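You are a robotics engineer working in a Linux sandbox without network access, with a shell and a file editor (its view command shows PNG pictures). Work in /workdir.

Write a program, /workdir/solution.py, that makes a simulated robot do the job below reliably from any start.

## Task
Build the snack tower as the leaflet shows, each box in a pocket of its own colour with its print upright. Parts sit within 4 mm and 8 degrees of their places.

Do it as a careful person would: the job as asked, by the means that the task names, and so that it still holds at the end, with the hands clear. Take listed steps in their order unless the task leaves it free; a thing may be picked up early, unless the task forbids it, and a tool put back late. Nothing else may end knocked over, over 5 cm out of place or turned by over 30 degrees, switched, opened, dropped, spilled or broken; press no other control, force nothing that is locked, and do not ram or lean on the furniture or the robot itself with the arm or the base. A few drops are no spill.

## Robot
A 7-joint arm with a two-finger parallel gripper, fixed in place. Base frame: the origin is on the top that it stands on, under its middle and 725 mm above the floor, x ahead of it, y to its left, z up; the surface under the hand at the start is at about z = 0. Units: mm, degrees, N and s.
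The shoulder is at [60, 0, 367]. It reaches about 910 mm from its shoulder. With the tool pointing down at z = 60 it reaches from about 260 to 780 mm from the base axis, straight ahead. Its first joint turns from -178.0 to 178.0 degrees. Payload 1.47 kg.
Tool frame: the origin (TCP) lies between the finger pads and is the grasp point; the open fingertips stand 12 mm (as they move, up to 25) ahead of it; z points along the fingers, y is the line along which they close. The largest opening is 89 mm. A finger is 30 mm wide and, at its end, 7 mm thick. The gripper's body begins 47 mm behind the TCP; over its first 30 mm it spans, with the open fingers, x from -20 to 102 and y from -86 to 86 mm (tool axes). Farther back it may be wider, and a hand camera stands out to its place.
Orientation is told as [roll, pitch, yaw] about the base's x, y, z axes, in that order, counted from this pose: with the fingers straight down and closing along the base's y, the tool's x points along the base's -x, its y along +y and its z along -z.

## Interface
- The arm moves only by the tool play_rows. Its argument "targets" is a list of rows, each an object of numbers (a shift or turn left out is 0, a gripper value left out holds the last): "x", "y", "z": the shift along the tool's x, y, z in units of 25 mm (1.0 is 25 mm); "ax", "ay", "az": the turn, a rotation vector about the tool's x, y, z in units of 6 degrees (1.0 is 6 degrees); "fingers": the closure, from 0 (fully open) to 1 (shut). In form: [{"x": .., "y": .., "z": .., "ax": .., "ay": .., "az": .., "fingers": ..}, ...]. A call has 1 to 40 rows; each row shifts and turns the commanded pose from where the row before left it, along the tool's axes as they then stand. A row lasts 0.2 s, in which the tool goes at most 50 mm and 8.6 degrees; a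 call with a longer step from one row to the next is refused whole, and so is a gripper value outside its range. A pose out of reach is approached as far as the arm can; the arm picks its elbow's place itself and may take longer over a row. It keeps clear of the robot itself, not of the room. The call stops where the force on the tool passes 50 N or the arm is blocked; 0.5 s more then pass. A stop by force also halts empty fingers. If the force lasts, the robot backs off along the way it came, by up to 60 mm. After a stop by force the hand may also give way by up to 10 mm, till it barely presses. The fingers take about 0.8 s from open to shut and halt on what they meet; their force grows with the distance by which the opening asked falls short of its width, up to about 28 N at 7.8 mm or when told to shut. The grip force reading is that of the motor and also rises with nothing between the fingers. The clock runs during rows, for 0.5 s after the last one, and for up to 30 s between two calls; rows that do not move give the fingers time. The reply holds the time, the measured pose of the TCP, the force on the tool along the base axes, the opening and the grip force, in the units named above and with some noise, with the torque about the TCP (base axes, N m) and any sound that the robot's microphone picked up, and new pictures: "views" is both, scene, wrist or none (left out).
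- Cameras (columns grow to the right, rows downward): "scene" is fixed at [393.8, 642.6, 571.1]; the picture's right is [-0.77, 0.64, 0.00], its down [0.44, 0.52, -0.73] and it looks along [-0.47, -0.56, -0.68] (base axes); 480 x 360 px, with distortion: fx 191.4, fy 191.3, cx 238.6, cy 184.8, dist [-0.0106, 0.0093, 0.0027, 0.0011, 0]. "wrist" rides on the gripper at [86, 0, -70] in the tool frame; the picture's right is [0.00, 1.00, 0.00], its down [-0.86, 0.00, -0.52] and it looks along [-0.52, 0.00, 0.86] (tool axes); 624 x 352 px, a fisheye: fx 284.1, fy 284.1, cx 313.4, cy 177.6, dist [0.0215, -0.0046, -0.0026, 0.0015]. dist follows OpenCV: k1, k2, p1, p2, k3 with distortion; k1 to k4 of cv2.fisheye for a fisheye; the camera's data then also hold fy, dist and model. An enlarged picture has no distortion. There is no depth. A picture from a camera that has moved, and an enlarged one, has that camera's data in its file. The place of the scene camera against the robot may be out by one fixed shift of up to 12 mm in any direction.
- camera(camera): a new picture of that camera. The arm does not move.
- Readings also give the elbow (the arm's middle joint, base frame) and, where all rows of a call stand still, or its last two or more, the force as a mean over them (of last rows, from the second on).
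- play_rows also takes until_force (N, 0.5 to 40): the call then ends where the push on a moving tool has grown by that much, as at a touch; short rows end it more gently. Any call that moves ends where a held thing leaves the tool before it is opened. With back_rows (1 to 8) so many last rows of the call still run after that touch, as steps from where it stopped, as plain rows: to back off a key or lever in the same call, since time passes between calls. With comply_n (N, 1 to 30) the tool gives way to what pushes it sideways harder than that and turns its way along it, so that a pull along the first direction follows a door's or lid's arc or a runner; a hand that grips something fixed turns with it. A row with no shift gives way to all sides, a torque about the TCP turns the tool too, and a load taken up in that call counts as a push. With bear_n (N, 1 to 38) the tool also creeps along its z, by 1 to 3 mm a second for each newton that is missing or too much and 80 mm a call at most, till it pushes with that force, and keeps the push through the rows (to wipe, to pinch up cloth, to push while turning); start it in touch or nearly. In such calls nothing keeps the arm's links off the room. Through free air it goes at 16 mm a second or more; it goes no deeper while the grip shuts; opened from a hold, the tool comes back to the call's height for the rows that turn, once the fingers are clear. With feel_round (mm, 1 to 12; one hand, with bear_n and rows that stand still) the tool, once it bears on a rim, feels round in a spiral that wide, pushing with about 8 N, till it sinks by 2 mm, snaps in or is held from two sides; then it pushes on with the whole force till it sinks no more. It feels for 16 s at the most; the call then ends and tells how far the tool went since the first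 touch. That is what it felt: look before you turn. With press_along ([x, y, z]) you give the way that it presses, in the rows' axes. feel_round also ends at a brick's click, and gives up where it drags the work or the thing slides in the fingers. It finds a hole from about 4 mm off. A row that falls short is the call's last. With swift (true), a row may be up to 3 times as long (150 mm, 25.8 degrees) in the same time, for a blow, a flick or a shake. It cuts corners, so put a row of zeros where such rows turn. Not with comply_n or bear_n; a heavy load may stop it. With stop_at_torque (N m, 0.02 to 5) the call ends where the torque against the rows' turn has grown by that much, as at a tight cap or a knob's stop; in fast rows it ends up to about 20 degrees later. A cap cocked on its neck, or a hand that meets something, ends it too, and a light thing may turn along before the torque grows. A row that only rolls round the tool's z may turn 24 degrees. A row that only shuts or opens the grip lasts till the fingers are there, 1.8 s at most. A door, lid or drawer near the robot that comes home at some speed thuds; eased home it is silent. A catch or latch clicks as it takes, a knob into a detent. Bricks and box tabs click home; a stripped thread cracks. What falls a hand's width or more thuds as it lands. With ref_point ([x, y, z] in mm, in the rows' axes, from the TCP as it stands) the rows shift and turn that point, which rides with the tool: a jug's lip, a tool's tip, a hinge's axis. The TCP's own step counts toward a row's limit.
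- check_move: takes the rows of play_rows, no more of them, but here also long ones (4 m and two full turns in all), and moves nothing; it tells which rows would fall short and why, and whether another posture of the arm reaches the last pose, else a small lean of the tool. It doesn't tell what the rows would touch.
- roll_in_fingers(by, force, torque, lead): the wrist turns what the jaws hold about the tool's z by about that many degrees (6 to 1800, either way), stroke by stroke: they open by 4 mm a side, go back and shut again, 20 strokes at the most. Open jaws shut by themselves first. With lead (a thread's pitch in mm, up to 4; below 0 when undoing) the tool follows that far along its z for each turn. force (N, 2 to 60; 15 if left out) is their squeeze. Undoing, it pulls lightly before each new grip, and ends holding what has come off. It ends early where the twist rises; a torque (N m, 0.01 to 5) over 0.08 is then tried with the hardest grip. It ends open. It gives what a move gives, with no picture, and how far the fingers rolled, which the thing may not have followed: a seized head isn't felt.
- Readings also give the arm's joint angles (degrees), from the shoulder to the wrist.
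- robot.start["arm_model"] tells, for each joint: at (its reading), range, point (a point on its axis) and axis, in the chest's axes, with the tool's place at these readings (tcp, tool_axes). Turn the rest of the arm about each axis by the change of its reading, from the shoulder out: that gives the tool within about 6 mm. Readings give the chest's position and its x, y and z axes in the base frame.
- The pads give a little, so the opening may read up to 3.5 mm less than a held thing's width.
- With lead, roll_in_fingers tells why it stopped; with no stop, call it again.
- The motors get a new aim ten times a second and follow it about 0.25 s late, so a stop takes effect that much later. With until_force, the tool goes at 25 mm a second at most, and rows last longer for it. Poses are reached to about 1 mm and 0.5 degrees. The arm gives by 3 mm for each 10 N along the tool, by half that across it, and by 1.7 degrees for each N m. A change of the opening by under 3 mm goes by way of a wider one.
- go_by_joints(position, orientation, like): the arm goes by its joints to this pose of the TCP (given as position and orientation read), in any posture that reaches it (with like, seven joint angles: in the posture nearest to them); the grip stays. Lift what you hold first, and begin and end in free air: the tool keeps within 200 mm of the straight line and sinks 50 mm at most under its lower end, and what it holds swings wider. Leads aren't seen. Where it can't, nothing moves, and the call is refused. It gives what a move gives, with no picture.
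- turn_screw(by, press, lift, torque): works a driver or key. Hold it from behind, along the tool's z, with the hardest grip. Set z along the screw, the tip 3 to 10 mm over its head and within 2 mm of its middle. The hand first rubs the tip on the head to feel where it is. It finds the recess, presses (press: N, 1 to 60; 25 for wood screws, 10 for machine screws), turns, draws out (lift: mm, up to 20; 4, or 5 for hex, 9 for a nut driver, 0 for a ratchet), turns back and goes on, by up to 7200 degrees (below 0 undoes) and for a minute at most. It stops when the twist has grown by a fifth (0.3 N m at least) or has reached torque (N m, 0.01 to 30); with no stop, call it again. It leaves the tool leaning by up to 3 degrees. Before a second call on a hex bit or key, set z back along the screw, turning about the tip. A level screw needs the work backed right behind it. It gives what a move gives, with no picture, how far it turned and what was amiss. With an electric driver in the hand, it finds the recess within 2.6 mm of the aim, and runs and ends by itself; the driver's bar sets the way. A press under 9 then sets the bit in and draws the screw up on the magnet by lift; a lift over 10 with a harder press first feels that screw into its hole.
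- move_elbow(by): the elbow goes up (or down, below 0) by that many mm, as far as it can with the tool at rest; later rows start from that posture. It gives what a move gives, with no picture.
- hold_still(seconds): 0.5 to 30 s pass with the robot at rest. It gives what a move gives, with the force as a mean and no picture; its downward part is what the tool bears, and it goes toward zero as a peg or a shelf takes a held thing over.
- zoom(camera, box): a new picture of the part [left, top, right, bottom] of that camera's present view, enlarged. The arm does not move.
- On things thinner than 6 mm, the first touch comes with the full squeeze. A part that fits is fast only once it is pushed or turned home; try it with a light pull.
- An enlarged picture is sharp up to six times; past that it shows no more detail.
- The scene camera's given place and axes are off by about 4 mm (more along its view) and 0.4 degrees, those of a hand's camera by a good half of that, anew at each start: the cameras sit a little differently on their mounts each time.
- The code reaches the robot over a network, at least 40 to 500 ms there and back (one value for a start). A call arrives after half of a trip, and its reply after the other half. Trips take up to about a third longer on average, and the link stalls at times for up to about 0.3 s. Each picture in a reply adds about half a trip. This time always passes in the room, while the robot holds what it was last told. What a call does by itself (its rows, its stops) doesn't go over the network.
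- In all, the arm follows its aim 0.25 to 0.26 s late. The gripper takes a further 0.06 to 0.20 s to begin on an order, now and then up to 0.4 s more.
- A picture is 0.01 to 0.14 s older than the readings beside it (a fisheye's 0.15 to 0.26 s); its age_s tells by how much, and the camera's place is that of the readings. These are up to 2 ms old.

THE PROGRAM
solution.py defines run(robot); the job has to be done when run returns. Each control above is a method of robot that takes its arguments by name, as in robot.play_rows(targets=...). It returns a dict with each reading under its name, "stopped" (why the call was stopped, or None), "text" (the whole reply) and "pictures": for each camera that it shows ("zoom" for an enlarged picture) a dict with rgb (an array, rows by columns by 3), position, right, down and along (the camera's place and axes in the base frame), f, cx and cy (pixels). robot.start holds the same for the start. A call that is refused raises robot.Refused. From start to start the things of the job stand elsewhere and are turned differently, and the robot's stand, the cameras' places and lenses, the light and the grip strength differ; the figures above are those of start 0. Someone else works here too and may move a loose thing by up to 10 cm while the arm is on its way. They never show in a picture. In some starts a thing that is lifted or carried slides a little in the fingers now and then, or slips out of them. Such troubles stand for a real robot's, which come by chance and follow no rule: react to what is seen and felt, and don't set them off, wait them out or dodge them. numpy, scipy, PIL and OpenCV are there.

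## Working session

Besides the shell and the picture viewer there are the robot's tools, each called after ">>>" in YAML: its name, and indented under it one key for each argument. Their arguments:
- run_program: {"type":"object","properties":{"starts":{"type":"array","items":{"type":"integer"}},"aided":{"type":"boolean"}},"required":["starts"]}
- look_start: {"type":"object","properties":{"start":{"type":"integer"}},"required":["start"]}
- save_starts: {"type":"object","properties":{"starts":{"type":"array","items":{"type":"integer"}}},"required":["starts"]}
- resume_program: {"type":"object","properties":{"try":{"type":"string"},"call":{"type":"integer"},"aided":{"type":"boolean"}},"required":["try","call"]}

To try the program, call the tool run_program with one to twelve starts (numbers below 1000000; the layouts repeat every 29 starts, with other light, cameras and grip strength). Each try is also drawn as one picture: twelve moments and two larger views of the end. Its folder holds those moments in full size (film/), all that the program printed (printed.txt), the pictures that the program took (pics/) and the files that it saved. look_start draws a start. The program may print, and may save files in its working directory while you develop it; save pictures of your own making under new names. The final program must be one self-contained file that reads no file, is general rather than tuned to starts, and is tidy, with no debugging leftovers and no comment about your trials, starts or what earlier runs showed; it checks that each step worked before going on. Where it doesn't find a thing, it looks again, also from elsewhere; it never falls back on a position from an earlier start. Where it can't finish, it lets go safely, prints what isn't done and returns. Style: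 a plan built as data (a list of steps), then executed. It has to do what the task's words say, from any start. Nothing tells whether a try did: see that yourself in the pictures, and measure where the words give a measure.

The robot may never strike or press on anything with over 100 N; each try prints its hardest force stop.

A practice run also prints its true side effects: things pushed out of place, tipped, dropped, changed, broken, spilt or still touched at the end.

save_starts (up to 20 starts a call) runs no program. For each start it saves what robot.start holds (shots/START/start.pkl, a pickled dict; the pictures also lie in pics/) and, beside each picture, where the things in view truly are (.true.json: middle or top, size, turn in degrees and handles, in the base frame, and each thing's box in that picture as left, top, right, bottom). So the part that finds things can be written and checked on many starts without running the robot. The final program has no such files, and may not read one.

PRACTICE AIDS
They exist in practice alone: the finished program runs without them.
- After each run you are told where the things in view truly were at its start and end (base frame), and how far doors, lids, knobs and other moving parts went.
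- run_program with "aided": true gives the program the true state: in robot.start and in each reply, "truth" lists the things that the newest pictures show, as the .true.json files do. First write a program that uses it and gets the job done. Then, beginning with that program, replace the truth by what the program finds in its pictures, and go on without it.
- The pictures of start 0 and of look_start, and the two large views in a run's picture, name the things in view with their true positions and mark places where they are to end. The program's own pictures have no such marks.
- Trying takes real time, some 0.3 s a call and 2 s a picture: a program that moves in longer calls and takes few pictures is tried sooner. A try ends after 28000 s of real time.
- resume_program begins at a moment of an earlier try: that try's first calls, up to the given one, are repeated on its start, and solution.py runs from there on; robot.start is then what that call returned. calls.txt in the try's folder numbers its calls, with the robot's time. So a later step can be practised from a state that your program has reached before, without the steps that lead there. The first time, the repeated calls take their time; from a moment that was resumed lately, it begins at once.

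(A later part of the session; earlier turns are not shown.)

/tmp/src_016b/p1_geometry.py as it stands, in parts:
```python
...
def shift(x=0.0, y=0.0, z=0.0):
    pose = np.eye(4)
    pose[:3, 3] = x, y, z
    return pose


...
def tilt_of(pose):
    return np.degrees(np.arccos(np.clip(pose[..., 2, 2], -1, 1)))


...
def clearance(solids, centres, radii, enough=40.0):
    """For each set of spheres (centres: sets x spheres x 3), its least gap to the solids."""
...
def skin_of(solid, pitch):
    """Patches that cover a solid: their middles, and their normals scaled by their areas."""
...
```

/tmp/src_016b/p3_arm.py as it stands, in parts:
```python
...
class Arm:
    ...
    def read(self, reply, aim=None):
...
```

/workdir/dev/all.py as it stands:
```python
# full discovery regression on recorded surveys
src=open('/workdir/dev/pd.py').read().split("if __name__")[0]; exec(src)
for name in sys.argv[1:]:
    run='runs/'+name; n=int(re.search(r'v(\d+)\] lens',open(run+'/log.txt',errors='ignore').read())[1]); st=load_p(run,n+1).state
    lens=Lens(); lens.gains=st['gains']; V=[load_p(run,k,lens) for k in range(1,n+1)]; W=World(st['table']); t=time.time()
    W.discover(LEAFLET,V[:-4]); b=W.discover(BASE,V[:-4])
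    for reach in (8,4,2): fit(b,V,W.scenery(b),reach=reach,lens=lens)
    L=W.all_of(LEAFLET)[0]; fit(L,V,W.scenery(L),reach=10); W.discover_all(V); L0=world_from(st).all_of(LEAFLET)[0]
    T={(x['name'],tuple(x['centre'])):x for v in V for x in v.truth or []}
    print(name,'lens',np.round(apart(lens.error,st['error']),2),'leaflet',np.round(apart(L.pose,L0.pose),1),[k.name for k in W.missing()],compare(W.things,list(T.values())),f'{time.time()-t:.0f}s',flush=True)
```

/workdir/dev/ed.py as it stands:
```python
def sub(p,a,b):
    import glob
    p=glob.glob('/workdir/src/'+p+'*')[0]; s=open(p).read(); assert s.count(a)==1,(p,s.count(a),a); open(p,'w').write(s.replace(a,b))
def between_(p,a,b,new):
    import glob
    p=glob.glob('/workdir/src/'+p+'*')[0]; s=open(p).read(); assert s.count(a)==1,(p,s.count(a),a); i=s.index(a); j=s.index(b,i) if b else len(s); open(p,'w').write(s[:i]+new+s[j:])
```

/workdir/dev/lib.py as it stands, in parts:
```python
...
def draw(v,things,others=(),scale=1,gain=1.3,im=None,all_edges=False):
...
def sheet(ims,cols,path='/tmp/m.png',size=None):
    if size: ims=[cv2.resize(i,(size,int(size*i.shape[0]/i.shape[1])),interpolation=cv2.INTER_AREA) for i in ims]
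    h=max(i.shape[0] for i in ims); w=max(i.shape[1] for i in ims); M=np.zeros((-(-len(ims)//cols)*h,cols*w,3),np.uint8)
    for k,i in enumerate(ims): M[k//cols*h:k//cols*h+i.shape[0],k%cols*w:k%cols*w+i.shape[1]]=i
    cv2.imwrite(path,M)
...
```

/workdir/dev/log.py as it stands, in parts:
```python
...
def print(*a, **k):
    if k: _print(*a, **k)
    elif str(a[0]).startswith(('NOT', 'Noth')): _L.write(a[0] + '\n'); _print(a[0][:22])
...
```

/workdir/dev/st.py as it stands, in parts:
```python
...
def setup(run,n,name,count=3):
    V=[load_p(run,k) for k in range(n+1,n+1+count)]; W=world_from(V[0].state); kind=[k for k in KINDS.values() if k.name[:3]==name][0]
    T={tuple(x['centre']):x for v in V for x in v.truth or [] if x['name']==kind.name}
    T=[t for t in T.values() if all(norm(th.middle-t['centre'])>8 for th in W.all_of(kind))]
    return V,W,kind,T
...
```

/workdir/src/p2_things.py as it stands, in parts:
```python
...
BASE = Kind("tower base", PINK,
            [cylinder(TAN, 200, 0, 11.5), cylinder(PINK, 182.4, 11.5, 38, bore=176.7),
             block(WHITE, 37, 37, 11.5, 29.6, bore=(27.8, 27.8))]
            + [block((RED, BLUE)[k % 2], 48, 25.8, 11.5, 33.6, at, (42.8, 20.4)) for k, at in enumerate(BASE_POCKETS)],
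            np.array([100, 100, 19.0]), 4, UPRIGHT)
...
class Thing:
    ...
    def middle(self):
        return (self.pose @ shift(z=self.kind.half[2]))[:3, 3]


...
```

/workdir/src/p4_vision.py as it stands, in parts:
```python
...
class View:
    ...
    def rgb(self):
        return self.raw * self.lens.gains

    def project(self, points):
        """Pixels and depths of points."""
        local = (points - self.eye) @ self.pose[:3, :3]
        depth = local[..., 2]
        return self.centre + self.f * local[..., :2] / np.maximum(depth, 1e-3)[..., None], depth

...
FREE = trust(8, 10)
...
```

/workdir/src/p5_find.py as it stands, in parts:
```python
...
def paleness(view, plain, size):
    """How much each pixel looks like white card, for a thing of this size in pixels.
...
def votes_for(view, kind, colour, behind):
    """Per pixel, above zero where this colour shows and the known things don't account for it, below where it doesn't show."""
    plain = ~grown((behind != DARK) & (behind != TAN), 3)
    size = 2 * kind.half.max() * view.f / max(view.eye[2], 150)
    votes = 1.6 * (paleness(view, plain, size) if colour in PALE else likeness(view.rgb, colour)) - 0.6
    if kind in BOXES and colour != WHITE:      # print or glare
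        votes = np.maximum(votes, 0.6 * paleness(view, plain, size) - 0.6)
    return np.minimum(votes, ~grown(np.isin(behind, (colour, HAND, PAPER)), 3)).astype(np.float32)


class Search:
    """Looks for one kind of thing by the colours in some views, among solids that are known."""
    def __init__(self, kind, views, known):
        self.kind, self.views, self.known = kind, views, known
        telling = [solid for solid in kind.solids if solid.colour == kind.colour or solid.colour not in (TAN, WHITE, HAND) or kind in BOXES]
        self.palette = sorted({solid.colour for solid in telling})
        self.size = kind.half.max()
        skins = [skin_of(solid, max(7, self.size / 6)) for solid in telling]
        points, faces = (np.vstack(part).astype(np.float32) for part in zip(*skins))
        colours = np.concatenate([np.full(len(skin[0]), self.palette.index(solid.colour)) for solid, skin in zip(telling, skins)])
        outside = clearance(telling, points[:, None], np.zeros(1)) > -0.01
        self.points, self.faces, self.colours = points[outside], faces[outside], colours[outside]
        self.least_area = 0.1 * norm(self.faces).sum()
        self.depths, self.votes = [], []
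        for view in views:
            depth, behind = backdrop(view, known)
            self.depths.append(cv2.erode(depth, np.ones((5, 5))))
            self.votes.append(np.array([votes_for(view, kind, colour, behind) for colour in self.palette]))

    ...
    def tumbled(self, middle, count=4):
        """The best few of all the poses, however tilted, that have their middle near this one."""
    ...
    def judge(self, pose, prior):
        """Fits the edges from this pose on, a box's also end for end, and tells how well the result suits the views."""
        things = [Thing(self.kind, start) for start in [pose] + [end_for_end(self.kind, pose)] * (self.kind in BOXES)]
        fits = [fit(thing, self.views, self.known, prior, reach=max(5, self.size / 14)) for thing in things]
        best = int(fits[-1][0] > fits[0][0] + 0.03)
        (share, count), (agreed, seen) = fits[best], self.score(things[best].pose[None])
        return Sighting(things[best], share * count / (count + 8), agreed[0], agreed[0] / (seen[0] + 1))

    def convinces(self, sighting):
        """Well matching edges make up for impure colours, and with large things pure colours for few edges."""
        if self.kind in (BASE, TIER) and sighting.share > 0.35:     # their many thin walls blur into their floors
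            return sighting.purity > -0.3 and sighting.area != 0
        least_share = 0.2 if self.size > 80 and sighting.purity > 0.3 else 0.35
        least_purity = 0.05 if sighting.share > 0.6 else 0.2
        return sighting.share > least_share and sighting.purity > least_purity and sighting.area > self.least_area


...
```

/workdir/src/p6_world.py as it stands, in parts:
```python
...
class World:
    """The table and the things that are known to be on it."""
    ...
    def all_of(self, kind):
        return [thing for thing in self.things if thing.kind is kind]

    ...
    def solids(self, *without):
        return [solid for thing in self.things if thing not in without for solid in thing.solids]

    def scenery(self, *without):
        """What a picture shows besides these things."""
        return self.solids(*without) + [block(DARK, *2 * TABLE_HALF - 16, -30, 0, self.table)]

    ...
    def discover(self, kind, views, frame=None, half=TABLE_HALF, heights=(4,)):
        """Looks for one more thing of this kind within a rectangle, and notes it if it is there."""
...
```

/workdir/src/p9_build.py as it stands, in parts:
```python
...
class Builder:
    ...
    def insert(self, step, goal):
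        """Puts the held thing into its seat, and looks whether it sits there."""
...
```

```bash
cd /workdir; python3 - <<'E'
import sys; sys.path.insert(0,'dev')
from ed import *
between_('p5','        skins = [skin_of(solid, max(7','        self.least_area','''        skins = []
        for solid in telling:
            points, faces = skin_of(solid, max(7, self.size / 6))
            outside = clearance([other for other in telling if other is not solid], points[:, None], np.zeros(1)) > -0.01
            skins.append((points[outside], faces[outside]))
        self.points, self.faces = (np.vstack(part).astype(np.float32) for part in zip(*skins))
        self.colours = np.concatenate([np.full(len(points), self.palette.index(solid.colour))
                                       for solid, (points, _) in zip(telling, skins)])
''')
E
sed -i "s/re.search(f'v{m\[1\]}\\\\\] TROUBLE',txt)/f'v{m[1]}] TROUBLE' in txt/" dev/st.py
cat > dev/sv.py <<'E'
# sv.py run n name [count]: draw votes and best sighting
exec(open('/workdir/dev/st.py').read().split("if __name__")[0])
run,n,name=sys.argv[1],int(sys.argv[2]),sys.argv[3]
V,W,kind,T=setup('/workdir/runs/'+run,n,name,int(sys.argv[4]) if len(sys.argv)>4 else 3); print(T)
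_b=World.best_sighting
def _b2(s,*a):
    o=_b(s,*a); print('  sighting',o.thing.middle,round(float(tilt_of(o.thing.pose))),o.thing.leans,np.round(o[1:],2)); return o
World.best_sighting=_b2
S=Search(kind,V,W.scenery()); c=np.array(T[0]['centre'])
print('least',S.least_area)
for p in S.tumbled(c):
    s=S.judge(p,FREE); print('true-centred',Thing(kind,p).middle,s.thing.middle,round(float(tilt_of(s.thing.pose))),np.round(s[1:],2))
th=W.discover(kind,V,frame=shift(*W.all_of(BASE)[0].middle[:2]),half=(260,260),heights=(4,35,95)) or s.thing
ims=[]; vs=[]
for v,vo in zip(V,S.votes):
    px=v.project(c)[0].astype(int); r=int(90*v.f/v.project(c)[1]); crop=lambda im,k=1: cv2.resize(cv2.getRectSubPix(im,(2*r*k,2*r*k),tuple(map(float,px*k))),(400,400))
    ims.append(crop(draw(v,[th],W.solids(th),scale=3),3)); vs.append(crop(np.clip(np.dstack([vo[0],vo[-1],vo[-1]])*150+100,0,255).astype(np.uint8)))
sheet(ims+vs,len(V))
E
OMP_NUM_THREADS=1 python3 dev/sv.py 016_start48 32 red
```

```text
[{'name': 'red wafer box', 'centre': [394.0, 321.0, 65.0], 'size': [40.0, 18.0, 80.0], 'yaw': 116.0, 'tilt': 41, 'foot_top_z': [23.0, 106.0]}]
least 1084.4321
true-centred [395.03 318.95  67.39] [394.53 321.49  64.42] 42 [  0.85 758.57   0.3 ]
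true-centred [392.17 326.49  59.93] [394.53 321.51  64.39] 42 [  0.85 770.7    0.31]
true-centred [392.67 325.85  60.61] [394.53 321.51  64.4 ] 42 [  0.85 760.5    0.3 ]
true-centred [392.43 334.28  52.64] [394.52 321.54  64.33] 41 [  0.86 739.14   0.3 ]
  sighting [394.53 321.51  64.39] 42 True [  0.85 755.26   0.3 ]
  sighting [383.58 330.69  50.42] 66 True [  0.33 348.58   0.18]
  sighting [394.52 321.52  64.38] 42 True [  0.85 770.83   0.31]
  sighting [371.48 351.92  25.54] 83 True [ 0.45 45.14  0.03]
```

View /tmp/m.png

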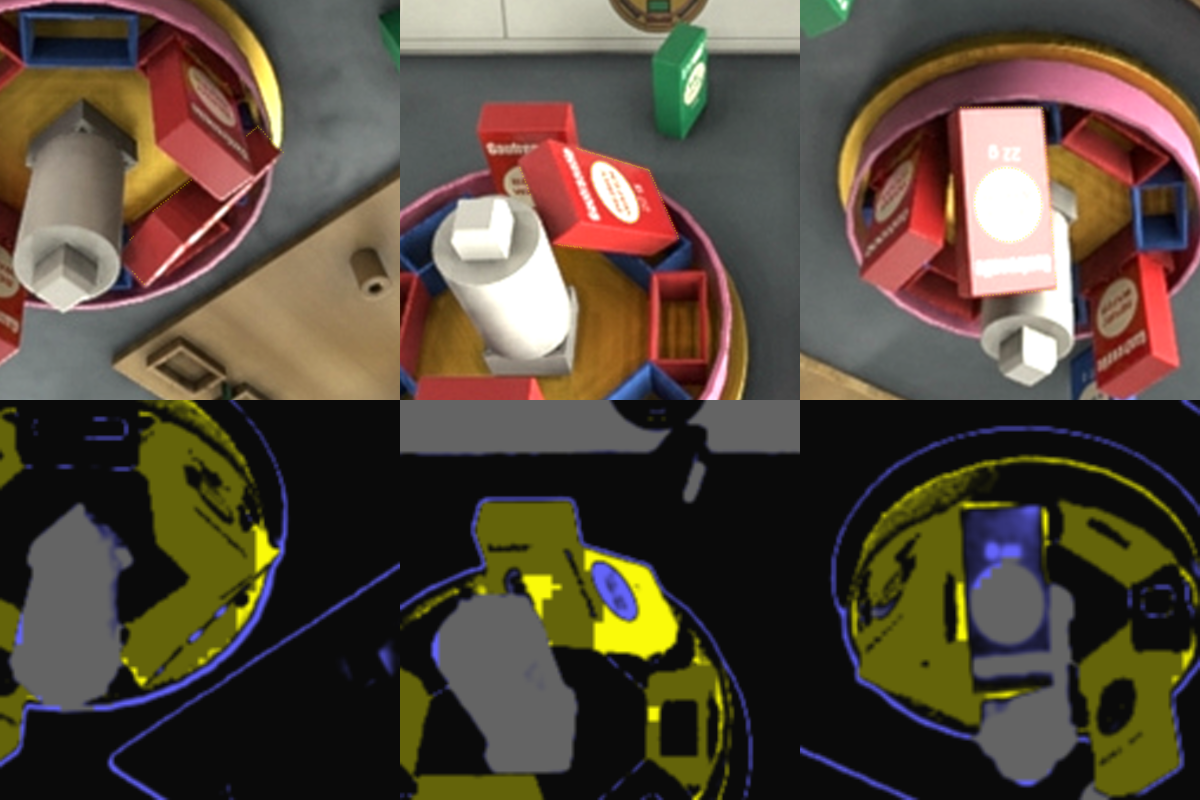

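```bash
cd /workdir; python3 - <<'E'
import sys; sys.path.insert(0,'dev')
from ed import *
sub('p5','''        votes = np.maximum(votes, 0.6 * paleness(view, plain, size) - 0.6)''','''        votes = np.maximum(votes, 0.6 * np.maximum(paleness(view, plain, size), np.clip((view.rgb.min(-1) - 130) / 40, 0, 1)) - 0.6)''')
sub('p5','''        return sighting.share > least_share and sighting.purity > least_purity and sighting.area > self.least_area''','''        least_area = self.least_area * (0.3 if sighting.share > 0.75 else 1)
        return sighting.share > least_share and sighting.purity > least_purity and sighting.area > least_area''')
E
export OMP_NUM_THREADS=1; python3 dev/sv.py 014_start23 20 cen; cp /tmp/m.png /tmp/m1.png;  python3 dev/sv.py 015_start47 16 cen; python3 -c "
import cv2,numpy as np; cv2.imwrite('/tmp/m.png',cv2.resize(np.hstack([cv2.imread('/tmp/m1.png'),cv2.imread('/tmp/m.png')]),None,fx=.7,fy=.7))"; python3 dev/st.py 0 1 015_start47:16 016_start33:119 016_start41:96 016_start48:32 016_start48:50 014_start23:171
```

```text
[{'name': 'centre post', 'centre': [350.0, -338.0, 52.0], 'size': [42.0, 42.0, 100.0], 'yaw': -62.0, 'tilt': 73, 'foot_top_z': [17.0, 87.0]}]
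least 1807.3584
true-centred [ 347.56 -338.96   45.99] [ 342.73 -341.12   49.98] 119 [   0.42 8595.91    0.95]
true-centred [ 346.65 -340.18   47.26] [ 342.73 -341.08   50.02] 119 [   0.41 8655.38    0.95]
true-centred [ 365.59 -331.81   31.53] [ 364.29 -331.34   50.28] 161 [   0.2  6974.7     0.65]
true-centred [ 362.31 -332.18   32.78] [ 362.3  -331.52   50.64] 162 [   0.23 7579.89    0.7 ]
  sighting [ 349.1  -337.21   54.38] 97 True [   0.42 8726.38    0.93]
  sighting [ 344.51 -340.46   50.44] 106 True [   0.43 8732.08    0.97]
  sighting [ 349.25 -337.87   52.03] 74 True [   0.74 8467.85    0.99]
[{'name': 'centre post', 'centre': [514.0, 596.0, 50.0], 'size': [42.0, 42.0, 100.0], 'yaw': -31.0, 'tilt': 0, 'foot_top_z': [0.0, 100.0]}]
least 1807.3584
true-centred [522.22 601.5   56.  ] [522.22 601.5   56.  ] 19 [0. 0. 0.]
true-centred [514.83 593.57  60.09] [514.83 593.57  60.09] 56 [0. 0. 0.]
true-centred [514.83 598.05  28.18] [514.83 598.05  28.18] 135 [0. 0. 0.]
true-centred [509.27 579.08  31.29] [509.27 579.08  31.29] 103 [0. 0. 0.]
  sighting [367.17  38.    61.39] 0 False [0. 0. 0.]
  sighting [335.39  -7.69  32.53] 90 False [ 0.   36.58  0.96]
  sighting [335.39  -7.69  32.53] 90 False [ 0.   36.58  0.96]
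  sighting [ 272.03 -103.63   50.  ] 0 False [0. 0. 0.]
014_start23:171 cen [(44, 52, 73)]  L e0/1 [   0.72 8576.32    0.99]  11s
015_start47:16 cen [(556, 50, 0)]  L e1044/5 [  0.56 160.76   0.72] BAD  18s
016_start33:119 gre [(50, 136, 10)] NONE BAD  16s
016_start41:96 blu [(46, 58, 43), (475, 20, 90)]  flat e0/0 [0.19 1.55 0.01]  15s
016_start48:32 red [(53, 65, 41)]  L e1/1 [   0.86 1401.89    0.8 ]  7s
016_start48:50 red [(53, 65, 41)]  L e1/1 [   0.81 1520.12    0.96]  9sTraceback (most recent call last):
  File "/workdir/dev/sv.py", line 17, in <module>
    ims.append(crop(draw(v,[th],W.solids(th),scale=3),3)); vs.append(crop(np.clip(np.dstack([vo[0],vo[-1],vo[-1]])*150+100,0,255).astype(np.uint8)))
               ~~~~^^^^^^^^^^^^^^^^^^^^^^^^^^^^^^^^^^^^^
  File "/workdir/dev/sv.py", line 16, in <lambda>
    px=v.project(c)[0].astype(int); r=int(90*v.f/v.project(c)[1]); crop=lambda im,k=1: cv2.resize(cv2.getRectSubPix(im,(2*r*k,2*r*k),tuple(map(float,px*k))),(400,400))
                                                                                                  ~~~~~~~~~~~~~~~~~^^^^^^^^^^^^^^^^^^^^^^^^^^^^^^^^^^^^^^^^^
cv2.error: OpenCV(4.12.0) /io/opencv/modules/core/src/matrix.cpp:246: error: (-215:Assertion failed) s >= 0 in function 'setSize'
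```

View /tmp/m.png

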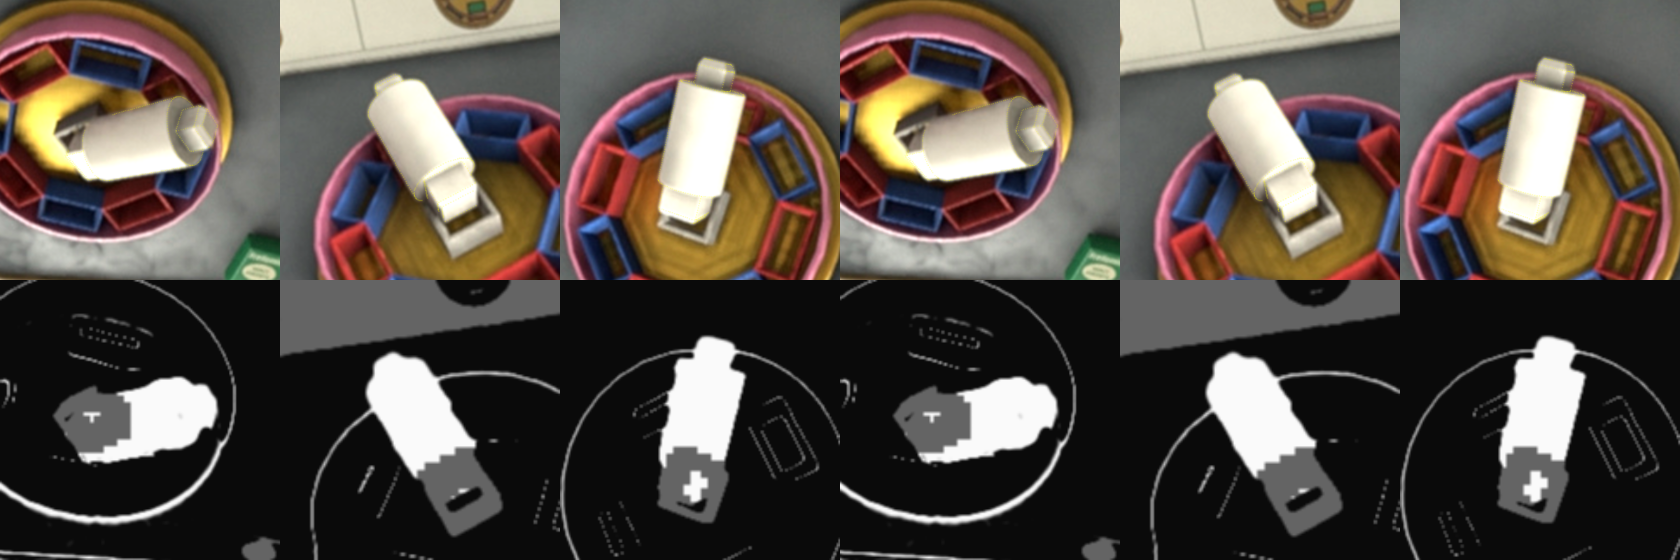

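```bash
cd /workdir; export OMP_NUM_THREADS=1; sed -i "s/s+=f\" {'seated'/s+=f\" {th.kind.name[:3]} {'seated'/" dev/st.py; python3 dev/st.py 0 1 015_start47:16 & python3 dev/sv.py 016_start33 119 gre; wait
```

```text
[{'name': 'green mint box', 'centre': [396.0, -285.0, 136.0], 'size': [36.0, 18.0, 56.0], 'yaw': 100.0, 'tilt': 10, 'foot_top_z': [105.0, 167.0]}]
least 747.8322
true-centred [ 397.42 -286.7   135.84] [ 395.93 -284.28  136.81] 10 [  0.83 275.18   0.51]
true-centred [ 399.81 -289.73  132.49] [ 396.02 -284.37  136.75] 10 [  0.83 304.71   0.54]
true-centred [ 398.59 -288.16  135.51] [ 396.9  -281.65  136.24] 173 [  0.6  160.98   0.27]
true-centred [ 402.57 -291.51  126.82] [ 399.16 -282.42  127.72] 7 [  0.51 273.87   0.5 ]
  sighting [ 402.96 -328.63  107.47] 20 True [ 0.37 59.28  0.12]
  sighting [ 396.63 -362.13   99.32] 5 True [  0.59 349.5    0.9 ]
  sighting [ 391.22 -361.01   97.33] 173 True [  0.77 337.84   1.  ]
015_start47:16 cen [(556, 50, 0)]  upp L e1044/5 [  0.56 160.76   0.72] BAD  16s
```

View /tmp/m.png

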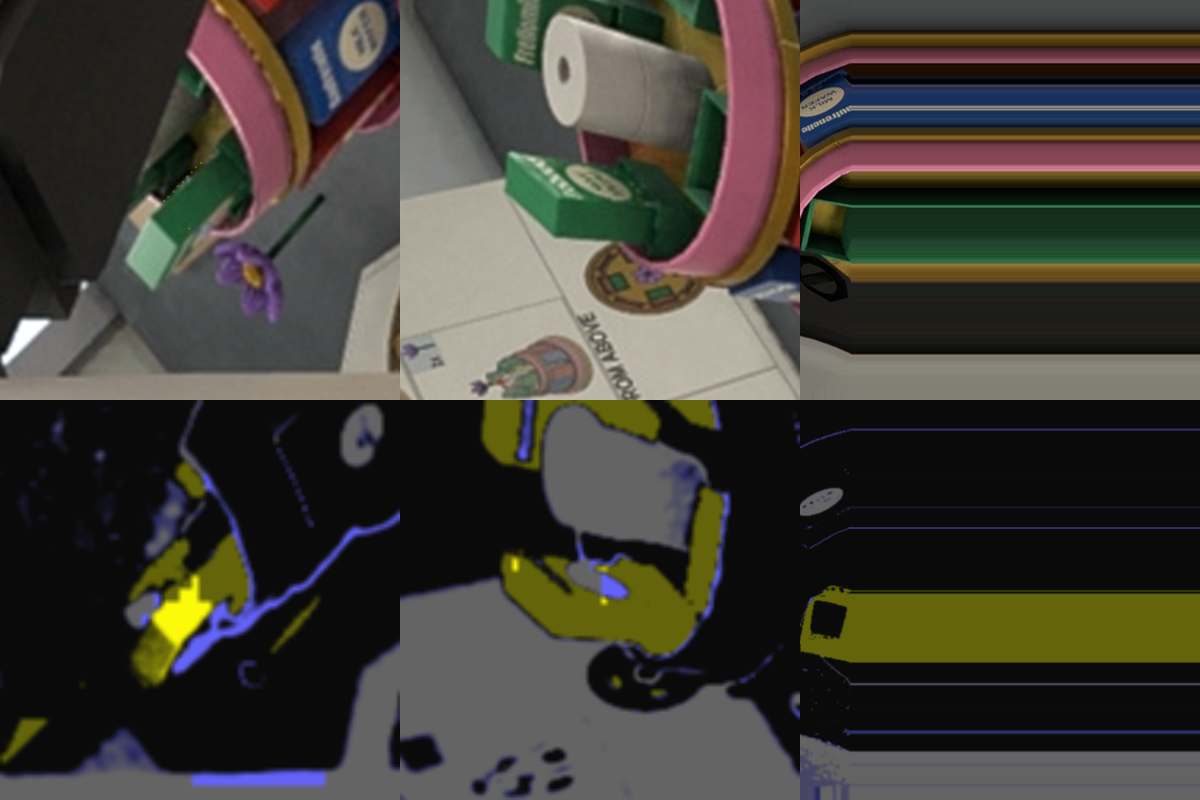

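```bash
cd /workdir; sed -i 's/(0.3 if sighting.share > 0.75 else 1)/(0.3 if sighting.share > 0.8 else 1)/' src/p5*; export OMP_NUM_THREADS=1; R=($(ls runs | grep '^01[56]')); time (timeout 560 python3 dev/all.py ${R[@]:0:9} >/tmp/a0 & timeout 560 python3 dev/all.py ${R[@]:12:9} >/tmp/a1; wait); cat /tmp/a0 /tmp/a1 | cut -c1-250
```

```text
015_start29 lens [0.01 0.01] leaflet [0. 0.] [] [] 128s
016_start30 lens [0.01 0.  ] leaflet [0. 0.] [] [] 112s
016_start31 lens [0. 0.] leaflet [0. 0.] [] [] 115s
016_start33 lens [0.02 0.  ] leaflet [0. 0.] [] [] 108s
016_start34 lens [0.01 0.  ] leaflet [0. 0.] [] [] 114sTraceback (most recent call last):
  File "/workdir/dev/all.py", line 4, in <module>
    run='runs/'+name; n=int(re.search(r'v(\d+)\] lens',open(run+'/log.txt',errors='ignore').read())[1]); st=load_p(run,n+1).state
                                                                                                            ~~~~~~^^^^^^^^^
  File "<string>", line 59, in load_p
FileNotFoundError: [Errno 2] No such file or directory: 'runs/015_start32/p005.pkl'

real	9m20.032s
user	11m20.514s
sys	0m2.668s
```

```bash
cd /workdir && ls && wc -l src/*.py && cat build.sh && cat dev/log.py && cat dev/inject.py
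```

```text
__pycache__
build.sh
dev
pics
runs
shots
solution.py
src
start0
summ.py
summ.txt
   285 src/p1_geometry.py
   120 src/p2_things.py
   337 src/p3_arm.py
   203 src/p4_vision.py
   256 src/p5_find.py
   230 src/p6_world.py
    75 src/p7_eyes.py
   238 src/p8_plan.py
   513 src/p9_build.py
  2257 total
#!/bin/bash
cd /workdir; cat src/p*.py "$@" > solution.py; python3 -m py_compile solution.py


# ======== development logging only
import pickle, traceback, os
_L = open('log.txt', 'w'); _S = dict(n=0, truth=None, pending=None, B=None, t0=time.time())
def _log(*a):
    B = _S['B']; print(f"[{B.arm.reply['clock']:.0f}s v{_S['n']}]", *a, file=_L, flush=True)
def _r(x, n=1): return np.round(np.asarray(x, float), n).tolist()
def _err(th):
    T = [t for t in (_S['truth'] or []) if t['name'] == th.kind.name]
    if not T: return ''
    t = min(T, key=lambda t: norm(np.array(t['centre']) - th.middle)); per = 360 / th.kind.fold
    return f" ERR{_r(th.middle - t['centre'])} tilt{float(tilt_of(th.pose)):.1f}/{t['tilt']} yaw{(yaw_of(th.pose) - t['yaw'] + per / 2) % per - per / 2:.1f}"
def _desc(th): return f"{th.kind.name[:6]}{_r(th.middle, 0)}t{float(tilt_of(th.pose)):.0f}{'L' if th.leans else ''}"
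def _flush():
    if _S['pending'] is None: return
    n, v = _S['pending']; _S['pending'] = None; W = _S['B'].world
    im = np.clip(v.raw[..., ::-1] * 1.3, 0, 255).astype(np.uint8).copy()
    if W:
        for th in W.things:
            px, d = v.project(th.middle)
            if d < 0 or not v.shows(px, -200) or th.kind in FIXTURES: continue
            P = carry(th.pose, contour_of(th, v, W.solids(th), float(max(1, 4 * d / v.f))).points); uv, d = v.project(P)
            for u in uv[(d > 5) & v.shows(uv, 0)]: im[int(round(u[1])), int(round(u[0]))] = (0, 255, 255)
    cv2.putText(im, str(n), (4, 20), 0, .7, (0, 255, 255), 2); cv2.imwrite(f'v{n:03d}.jpg', im, [1, 88])
class _Robot:
    def __init__(s, r): s.r = r; s.start = r.start; s.Refused = r.Refused
    def __getattr__(s, name):
        def call(**k):
            _flush()
            if time.time() - _S['t0'] > 4500: raise RuntimeError('dev cutoff')
            try: out = getattr(s.r, name)(**k)
            except s.Refused as e: _log('  REFUSED', name, e, _r(k.get('like', []), 0), _r(np.degrees(_S['B'].arm.q), 0)); raise
            if name == 'zoom': _S['truth'] = out.get('truth'); _S.setdefault('all', []).append(_S['truth'])
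            elif out.get('stopped') and _S['B'] and 'as much as was asked' not in out['stopped']: _log('  STOP', name, out['stopped'][:110], _r(out['force']), _r(out['position']))
            elif out.get('stopped') and _S['B'] and k.get('until_force', 0) == 5: _log('  touch', _r(out['force']), _r(out['position']))
            if name == 'go_by_joints' and np.abs(np.array(out['joint angles']) - k['like']).max() > 6: _log('  JOINTS', _r(out['joint angles'], 0), 'like', _r(k['like'], 0))
            if 'thud' in out.get('text', '') or 'clatter' in out.get('text', ''): _log('  SOUND', [l for l in out['text'].split('\n') if 'thud' in l or 'clatter' in l][0][:120])
            return out
        return call
def _wrap(cls, name, after, before=None):
    f = getattr(cls, name)
    def g(self, *a, **k):
        t = time.process_time(); pre = before(self, *a) if before else None
        out = f(self, *a, **k); _S['dt'] = time.process_time() - t; _S['pre'] = pre; after(self, out, *a); return out
    setattr(cls, name, g)
def _state():
    B = _S['B']; W = B.world
    return dict(table=W.table, things=[(t.kind.name, t.pose, t.leans, W.things.index(t.carrier) if t.carrier in W.things else None) for t in W.things], gains=B.eyes.lens.gains, error=B.eyes.lens.error, q=B.arm.q, width=B.arm.width, hold=B.hold, held=W.things.index(B.held) if B.held in W.things else None) if W else {}
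_views = []
def _shot(self, v, *a):
    _S['n'] += 1; _S['pending'] = (_S['n'], v)
    p = v.reported
    pickle.dump(dict(rgb=cv2.imencode('.jpg', v.raw, [1, 97, cv2.IMWRITE_JPEG_SAMPLING_FACTOR, cv2.IMWRITE_JPEG_SAMPLING_FACTOR_444])[1], position=p[:3, 3], right=p[:3, 0], down=p[:3, 1], along=p[:3, 2], f=v.f, cx=v.centre[0], cy=v.centre[1], truth=_S['truth'], tool=self.arm.pose, width=self.arm.width, state=_state()), open(f"p{_S['n']:03d}.pkl", 'wb'))
_wrap(Eyes, 'shoot', _shot)
_fit = fit
def fit(*a, **k):
    _S['fit'] = _fit(*a, **k); return _S['fit']
_wrap(World, 'best_sighting', lambda s, o, *a: setattr(s, 'last', o))
_wrap(World, 'discover', lambda s, o, kind, *a: _log('discover', kind.name, _desc(s.last.thing) if o else 'FAIL ' + _desc(s.last.thing), _r(s.last[1:], 2), f"{_S['dt']:.1f}s"))
_wrap(World, 'track', lambda s, o, th, *a: _log('  track', _desc(th), o, _r(_S['fit'], 2), 'moved', _r(apart(_S['pre'], th.pose)), _err(th)), lambda s, th, *a: th.pose.copy())
_wrap(World, 'print_side', lambda s, o, *a: _log('  print', _r(o, 3)))
_wrap(World, 'forget', lambda s, o, th: _log('forget', _desc(th)))
_wrap(Builder, 'calibrate', lambda s, o, *a: _log('lens', _r(s.eyes.lens.error[:3, 3], 2), _r(np.degrees(rotvec_of(s.eyes.lens.error)), 2), _r(s.eyes.lens.gains, 2), _r(_S['fit'], 2), 'table', _r(s.world.table[:2, 3]), _r(yaw_of(s.world.table))))
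def _mv(s, m, th, *a):
    if m is None: return _log('PLAN none', _desc(th), f"{_S['dt']:.1f}s")
    _log('PLAN', _desc(th), f"cost {m.cost:.1f} w{m.width:.0f} lean {180 - tilt_of(th.pose @ m.grasp):.0f}/{180 - tilt_of(m.goal @ m.grasp):.0f} to {_r(m.goal[:3, 3], 0)} t{float(tilt_of(m.goal)):.0f} {_S['dt']:.1f}s")
_wrap(Planner, 'transfer', _mv)
def _mh(s, o, v):
    d = s.hold @ shift(z=s.held.kind.half[2]); p = _S['pre'] @ shift(z=s.held.kind.half[2])
    _log('  hold', _r(_S['fit'], 2), 'd', _r(d[:3, 3] - p[:3, 3]), _r(np.degrees(rotvec_of(d @ inverse(p)))), 'w', s.arm.width, _err(s.held))
_wrap(Builder, 'measure_hold', _mh, lambda s, v: s.hold.copy())
_wrap(Builder, 'lower', lambda s, o, tool, *a: _log('  lower short', _r(o), 'off', _r(s.arm.pose[:2, 3] - tool[:2, 3]), 'F', _r(s.arm.reply['force'])))
_wrap(Builder, 'carrier_pose', lambda s, o, step, v: _log('  carrier', _r(_S['fit'], 2), 'd', _r(apart(o, s.world.all_of(step.carrier)[0].pose)), _err(Thing(step.carrier, o))))
_wrap(World, 'find_again', lambda s, o, th, *a: _log('FIND_AGAIN', _desc(th), _r(apart(_S['pre'], th.pose)), _err(th)), lambda s, th, *a: th.pose.copy())
_wrap(Router, 'find', lambda s, o, *a: (o is None or _S['dt'] > 6) and _log('  route', 'NOWAY' if o is None else len(o), f"{_S['dt']:.1f}s"))
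_rec = Builder.recover
def _recover(s, trouble): _log('TROUBLE', trouble); return _rec(s, trouble)
Builder.recover = _recover
_init = Builder.__init__
def _binit(s, robot): _init(s, robot); _S['B'] = s
Builder.__init__ = _binit
_run = run
_print = print
def print(*a, **k):
    if k: _print(*a, **k)
    elif str(a[0]).startswith(('NOT', 'Noth')): _L.write(a[0] + '\n'); _print(a[0][:22])
_tr = {}
def _final():
    B = _S['B']; T = {}
    for t in _S.get('all', [])[-3:]:
        for x in t or []: T[(x['name'], tuple(x['centre']))] = x
    T = list(T.values()); base = [t for t in T if t['name'] == 'tower base']
    if not base: return
    F = shift(*base[-1]['centre'][:2]) @ turn('z', base[-1]['yaw']); out = []
    for step in PLAN:
        up = {BASE: 0, POST: 12, TIER: 96}[step.carrier]
        for seat in step.seats:
            c = (F @ shift(z=up) @ seat @ shift(z=step.kind.half[2]))[:3, 3]
            near = [t for t in T if t['name'] == step.kind.name and norm(t['centre'] - c) < 30]
            out.append(step.kind.name[:3] + (f"{norm((near[-1]['centre'] - c)[:2]):.1f}/{near[-1]['centre'][2] - c[2]:.0f}/{near[-1]['tilt']}" if near else '?'))
    _log('FINAL', ' '.join(out))
def run(robot):
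    try: _run(_Robot(robot))
    except Exception:
        _L.write(traceback.format_exc()); raise
    finally:
        _flush(); _final(); _log('END real', round(time.time() - _S['t0']), 'cpu', round(time.process_time())); pickle.dump(_state(), open('end.pkl', 'wb'))


# ======== development only: let go of the carried thing now and then
_rng = np.random.default_rng(int(time.time() * 1e6) % 2 ** 31); _S['drops'] = 0
_travel = Arm.travel
def _travel2(s, zones, goal, load=None, risk=None):
    B = _S['B']
    if load is None or _S['drops'] >= 3 or _rng.uniform() > {POST: .3, TIER: .3, FLOWER: .3}.get(B.held.kind, .13): return _travel(s, zones, goal, load, risk)
    way = Router(s, zones, goal, load, risk).find()
    if way is None: raise Trouble('no clear way')
    L = np.r_[0, np.cumsum(norm(np.diff(way, axis=0)))]; u = min(_rng.uniform(0, 1.3), 1) * L[-1]
    for q, l in zip(way[1:], L[1:]):
        if l < u: s.swing(q)
    s.swing(np.array([np.interp(u, L, np.array(way)[:, k]) for k in range(7)]))
    w = s.opening; s.fingers(min(w + 8, OPEN)); s.fingers(w - SQUEEZE); s.opening = w; _S['drops'] += 1
    _log('TROUBLE-INJECT', B.held.kind.name, _r(u / L[-1], 2), _r((s.pose @ B.hold)[:3, 3], 0))
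    raise Trouble('injected')
Arm.travel = _travel2
```

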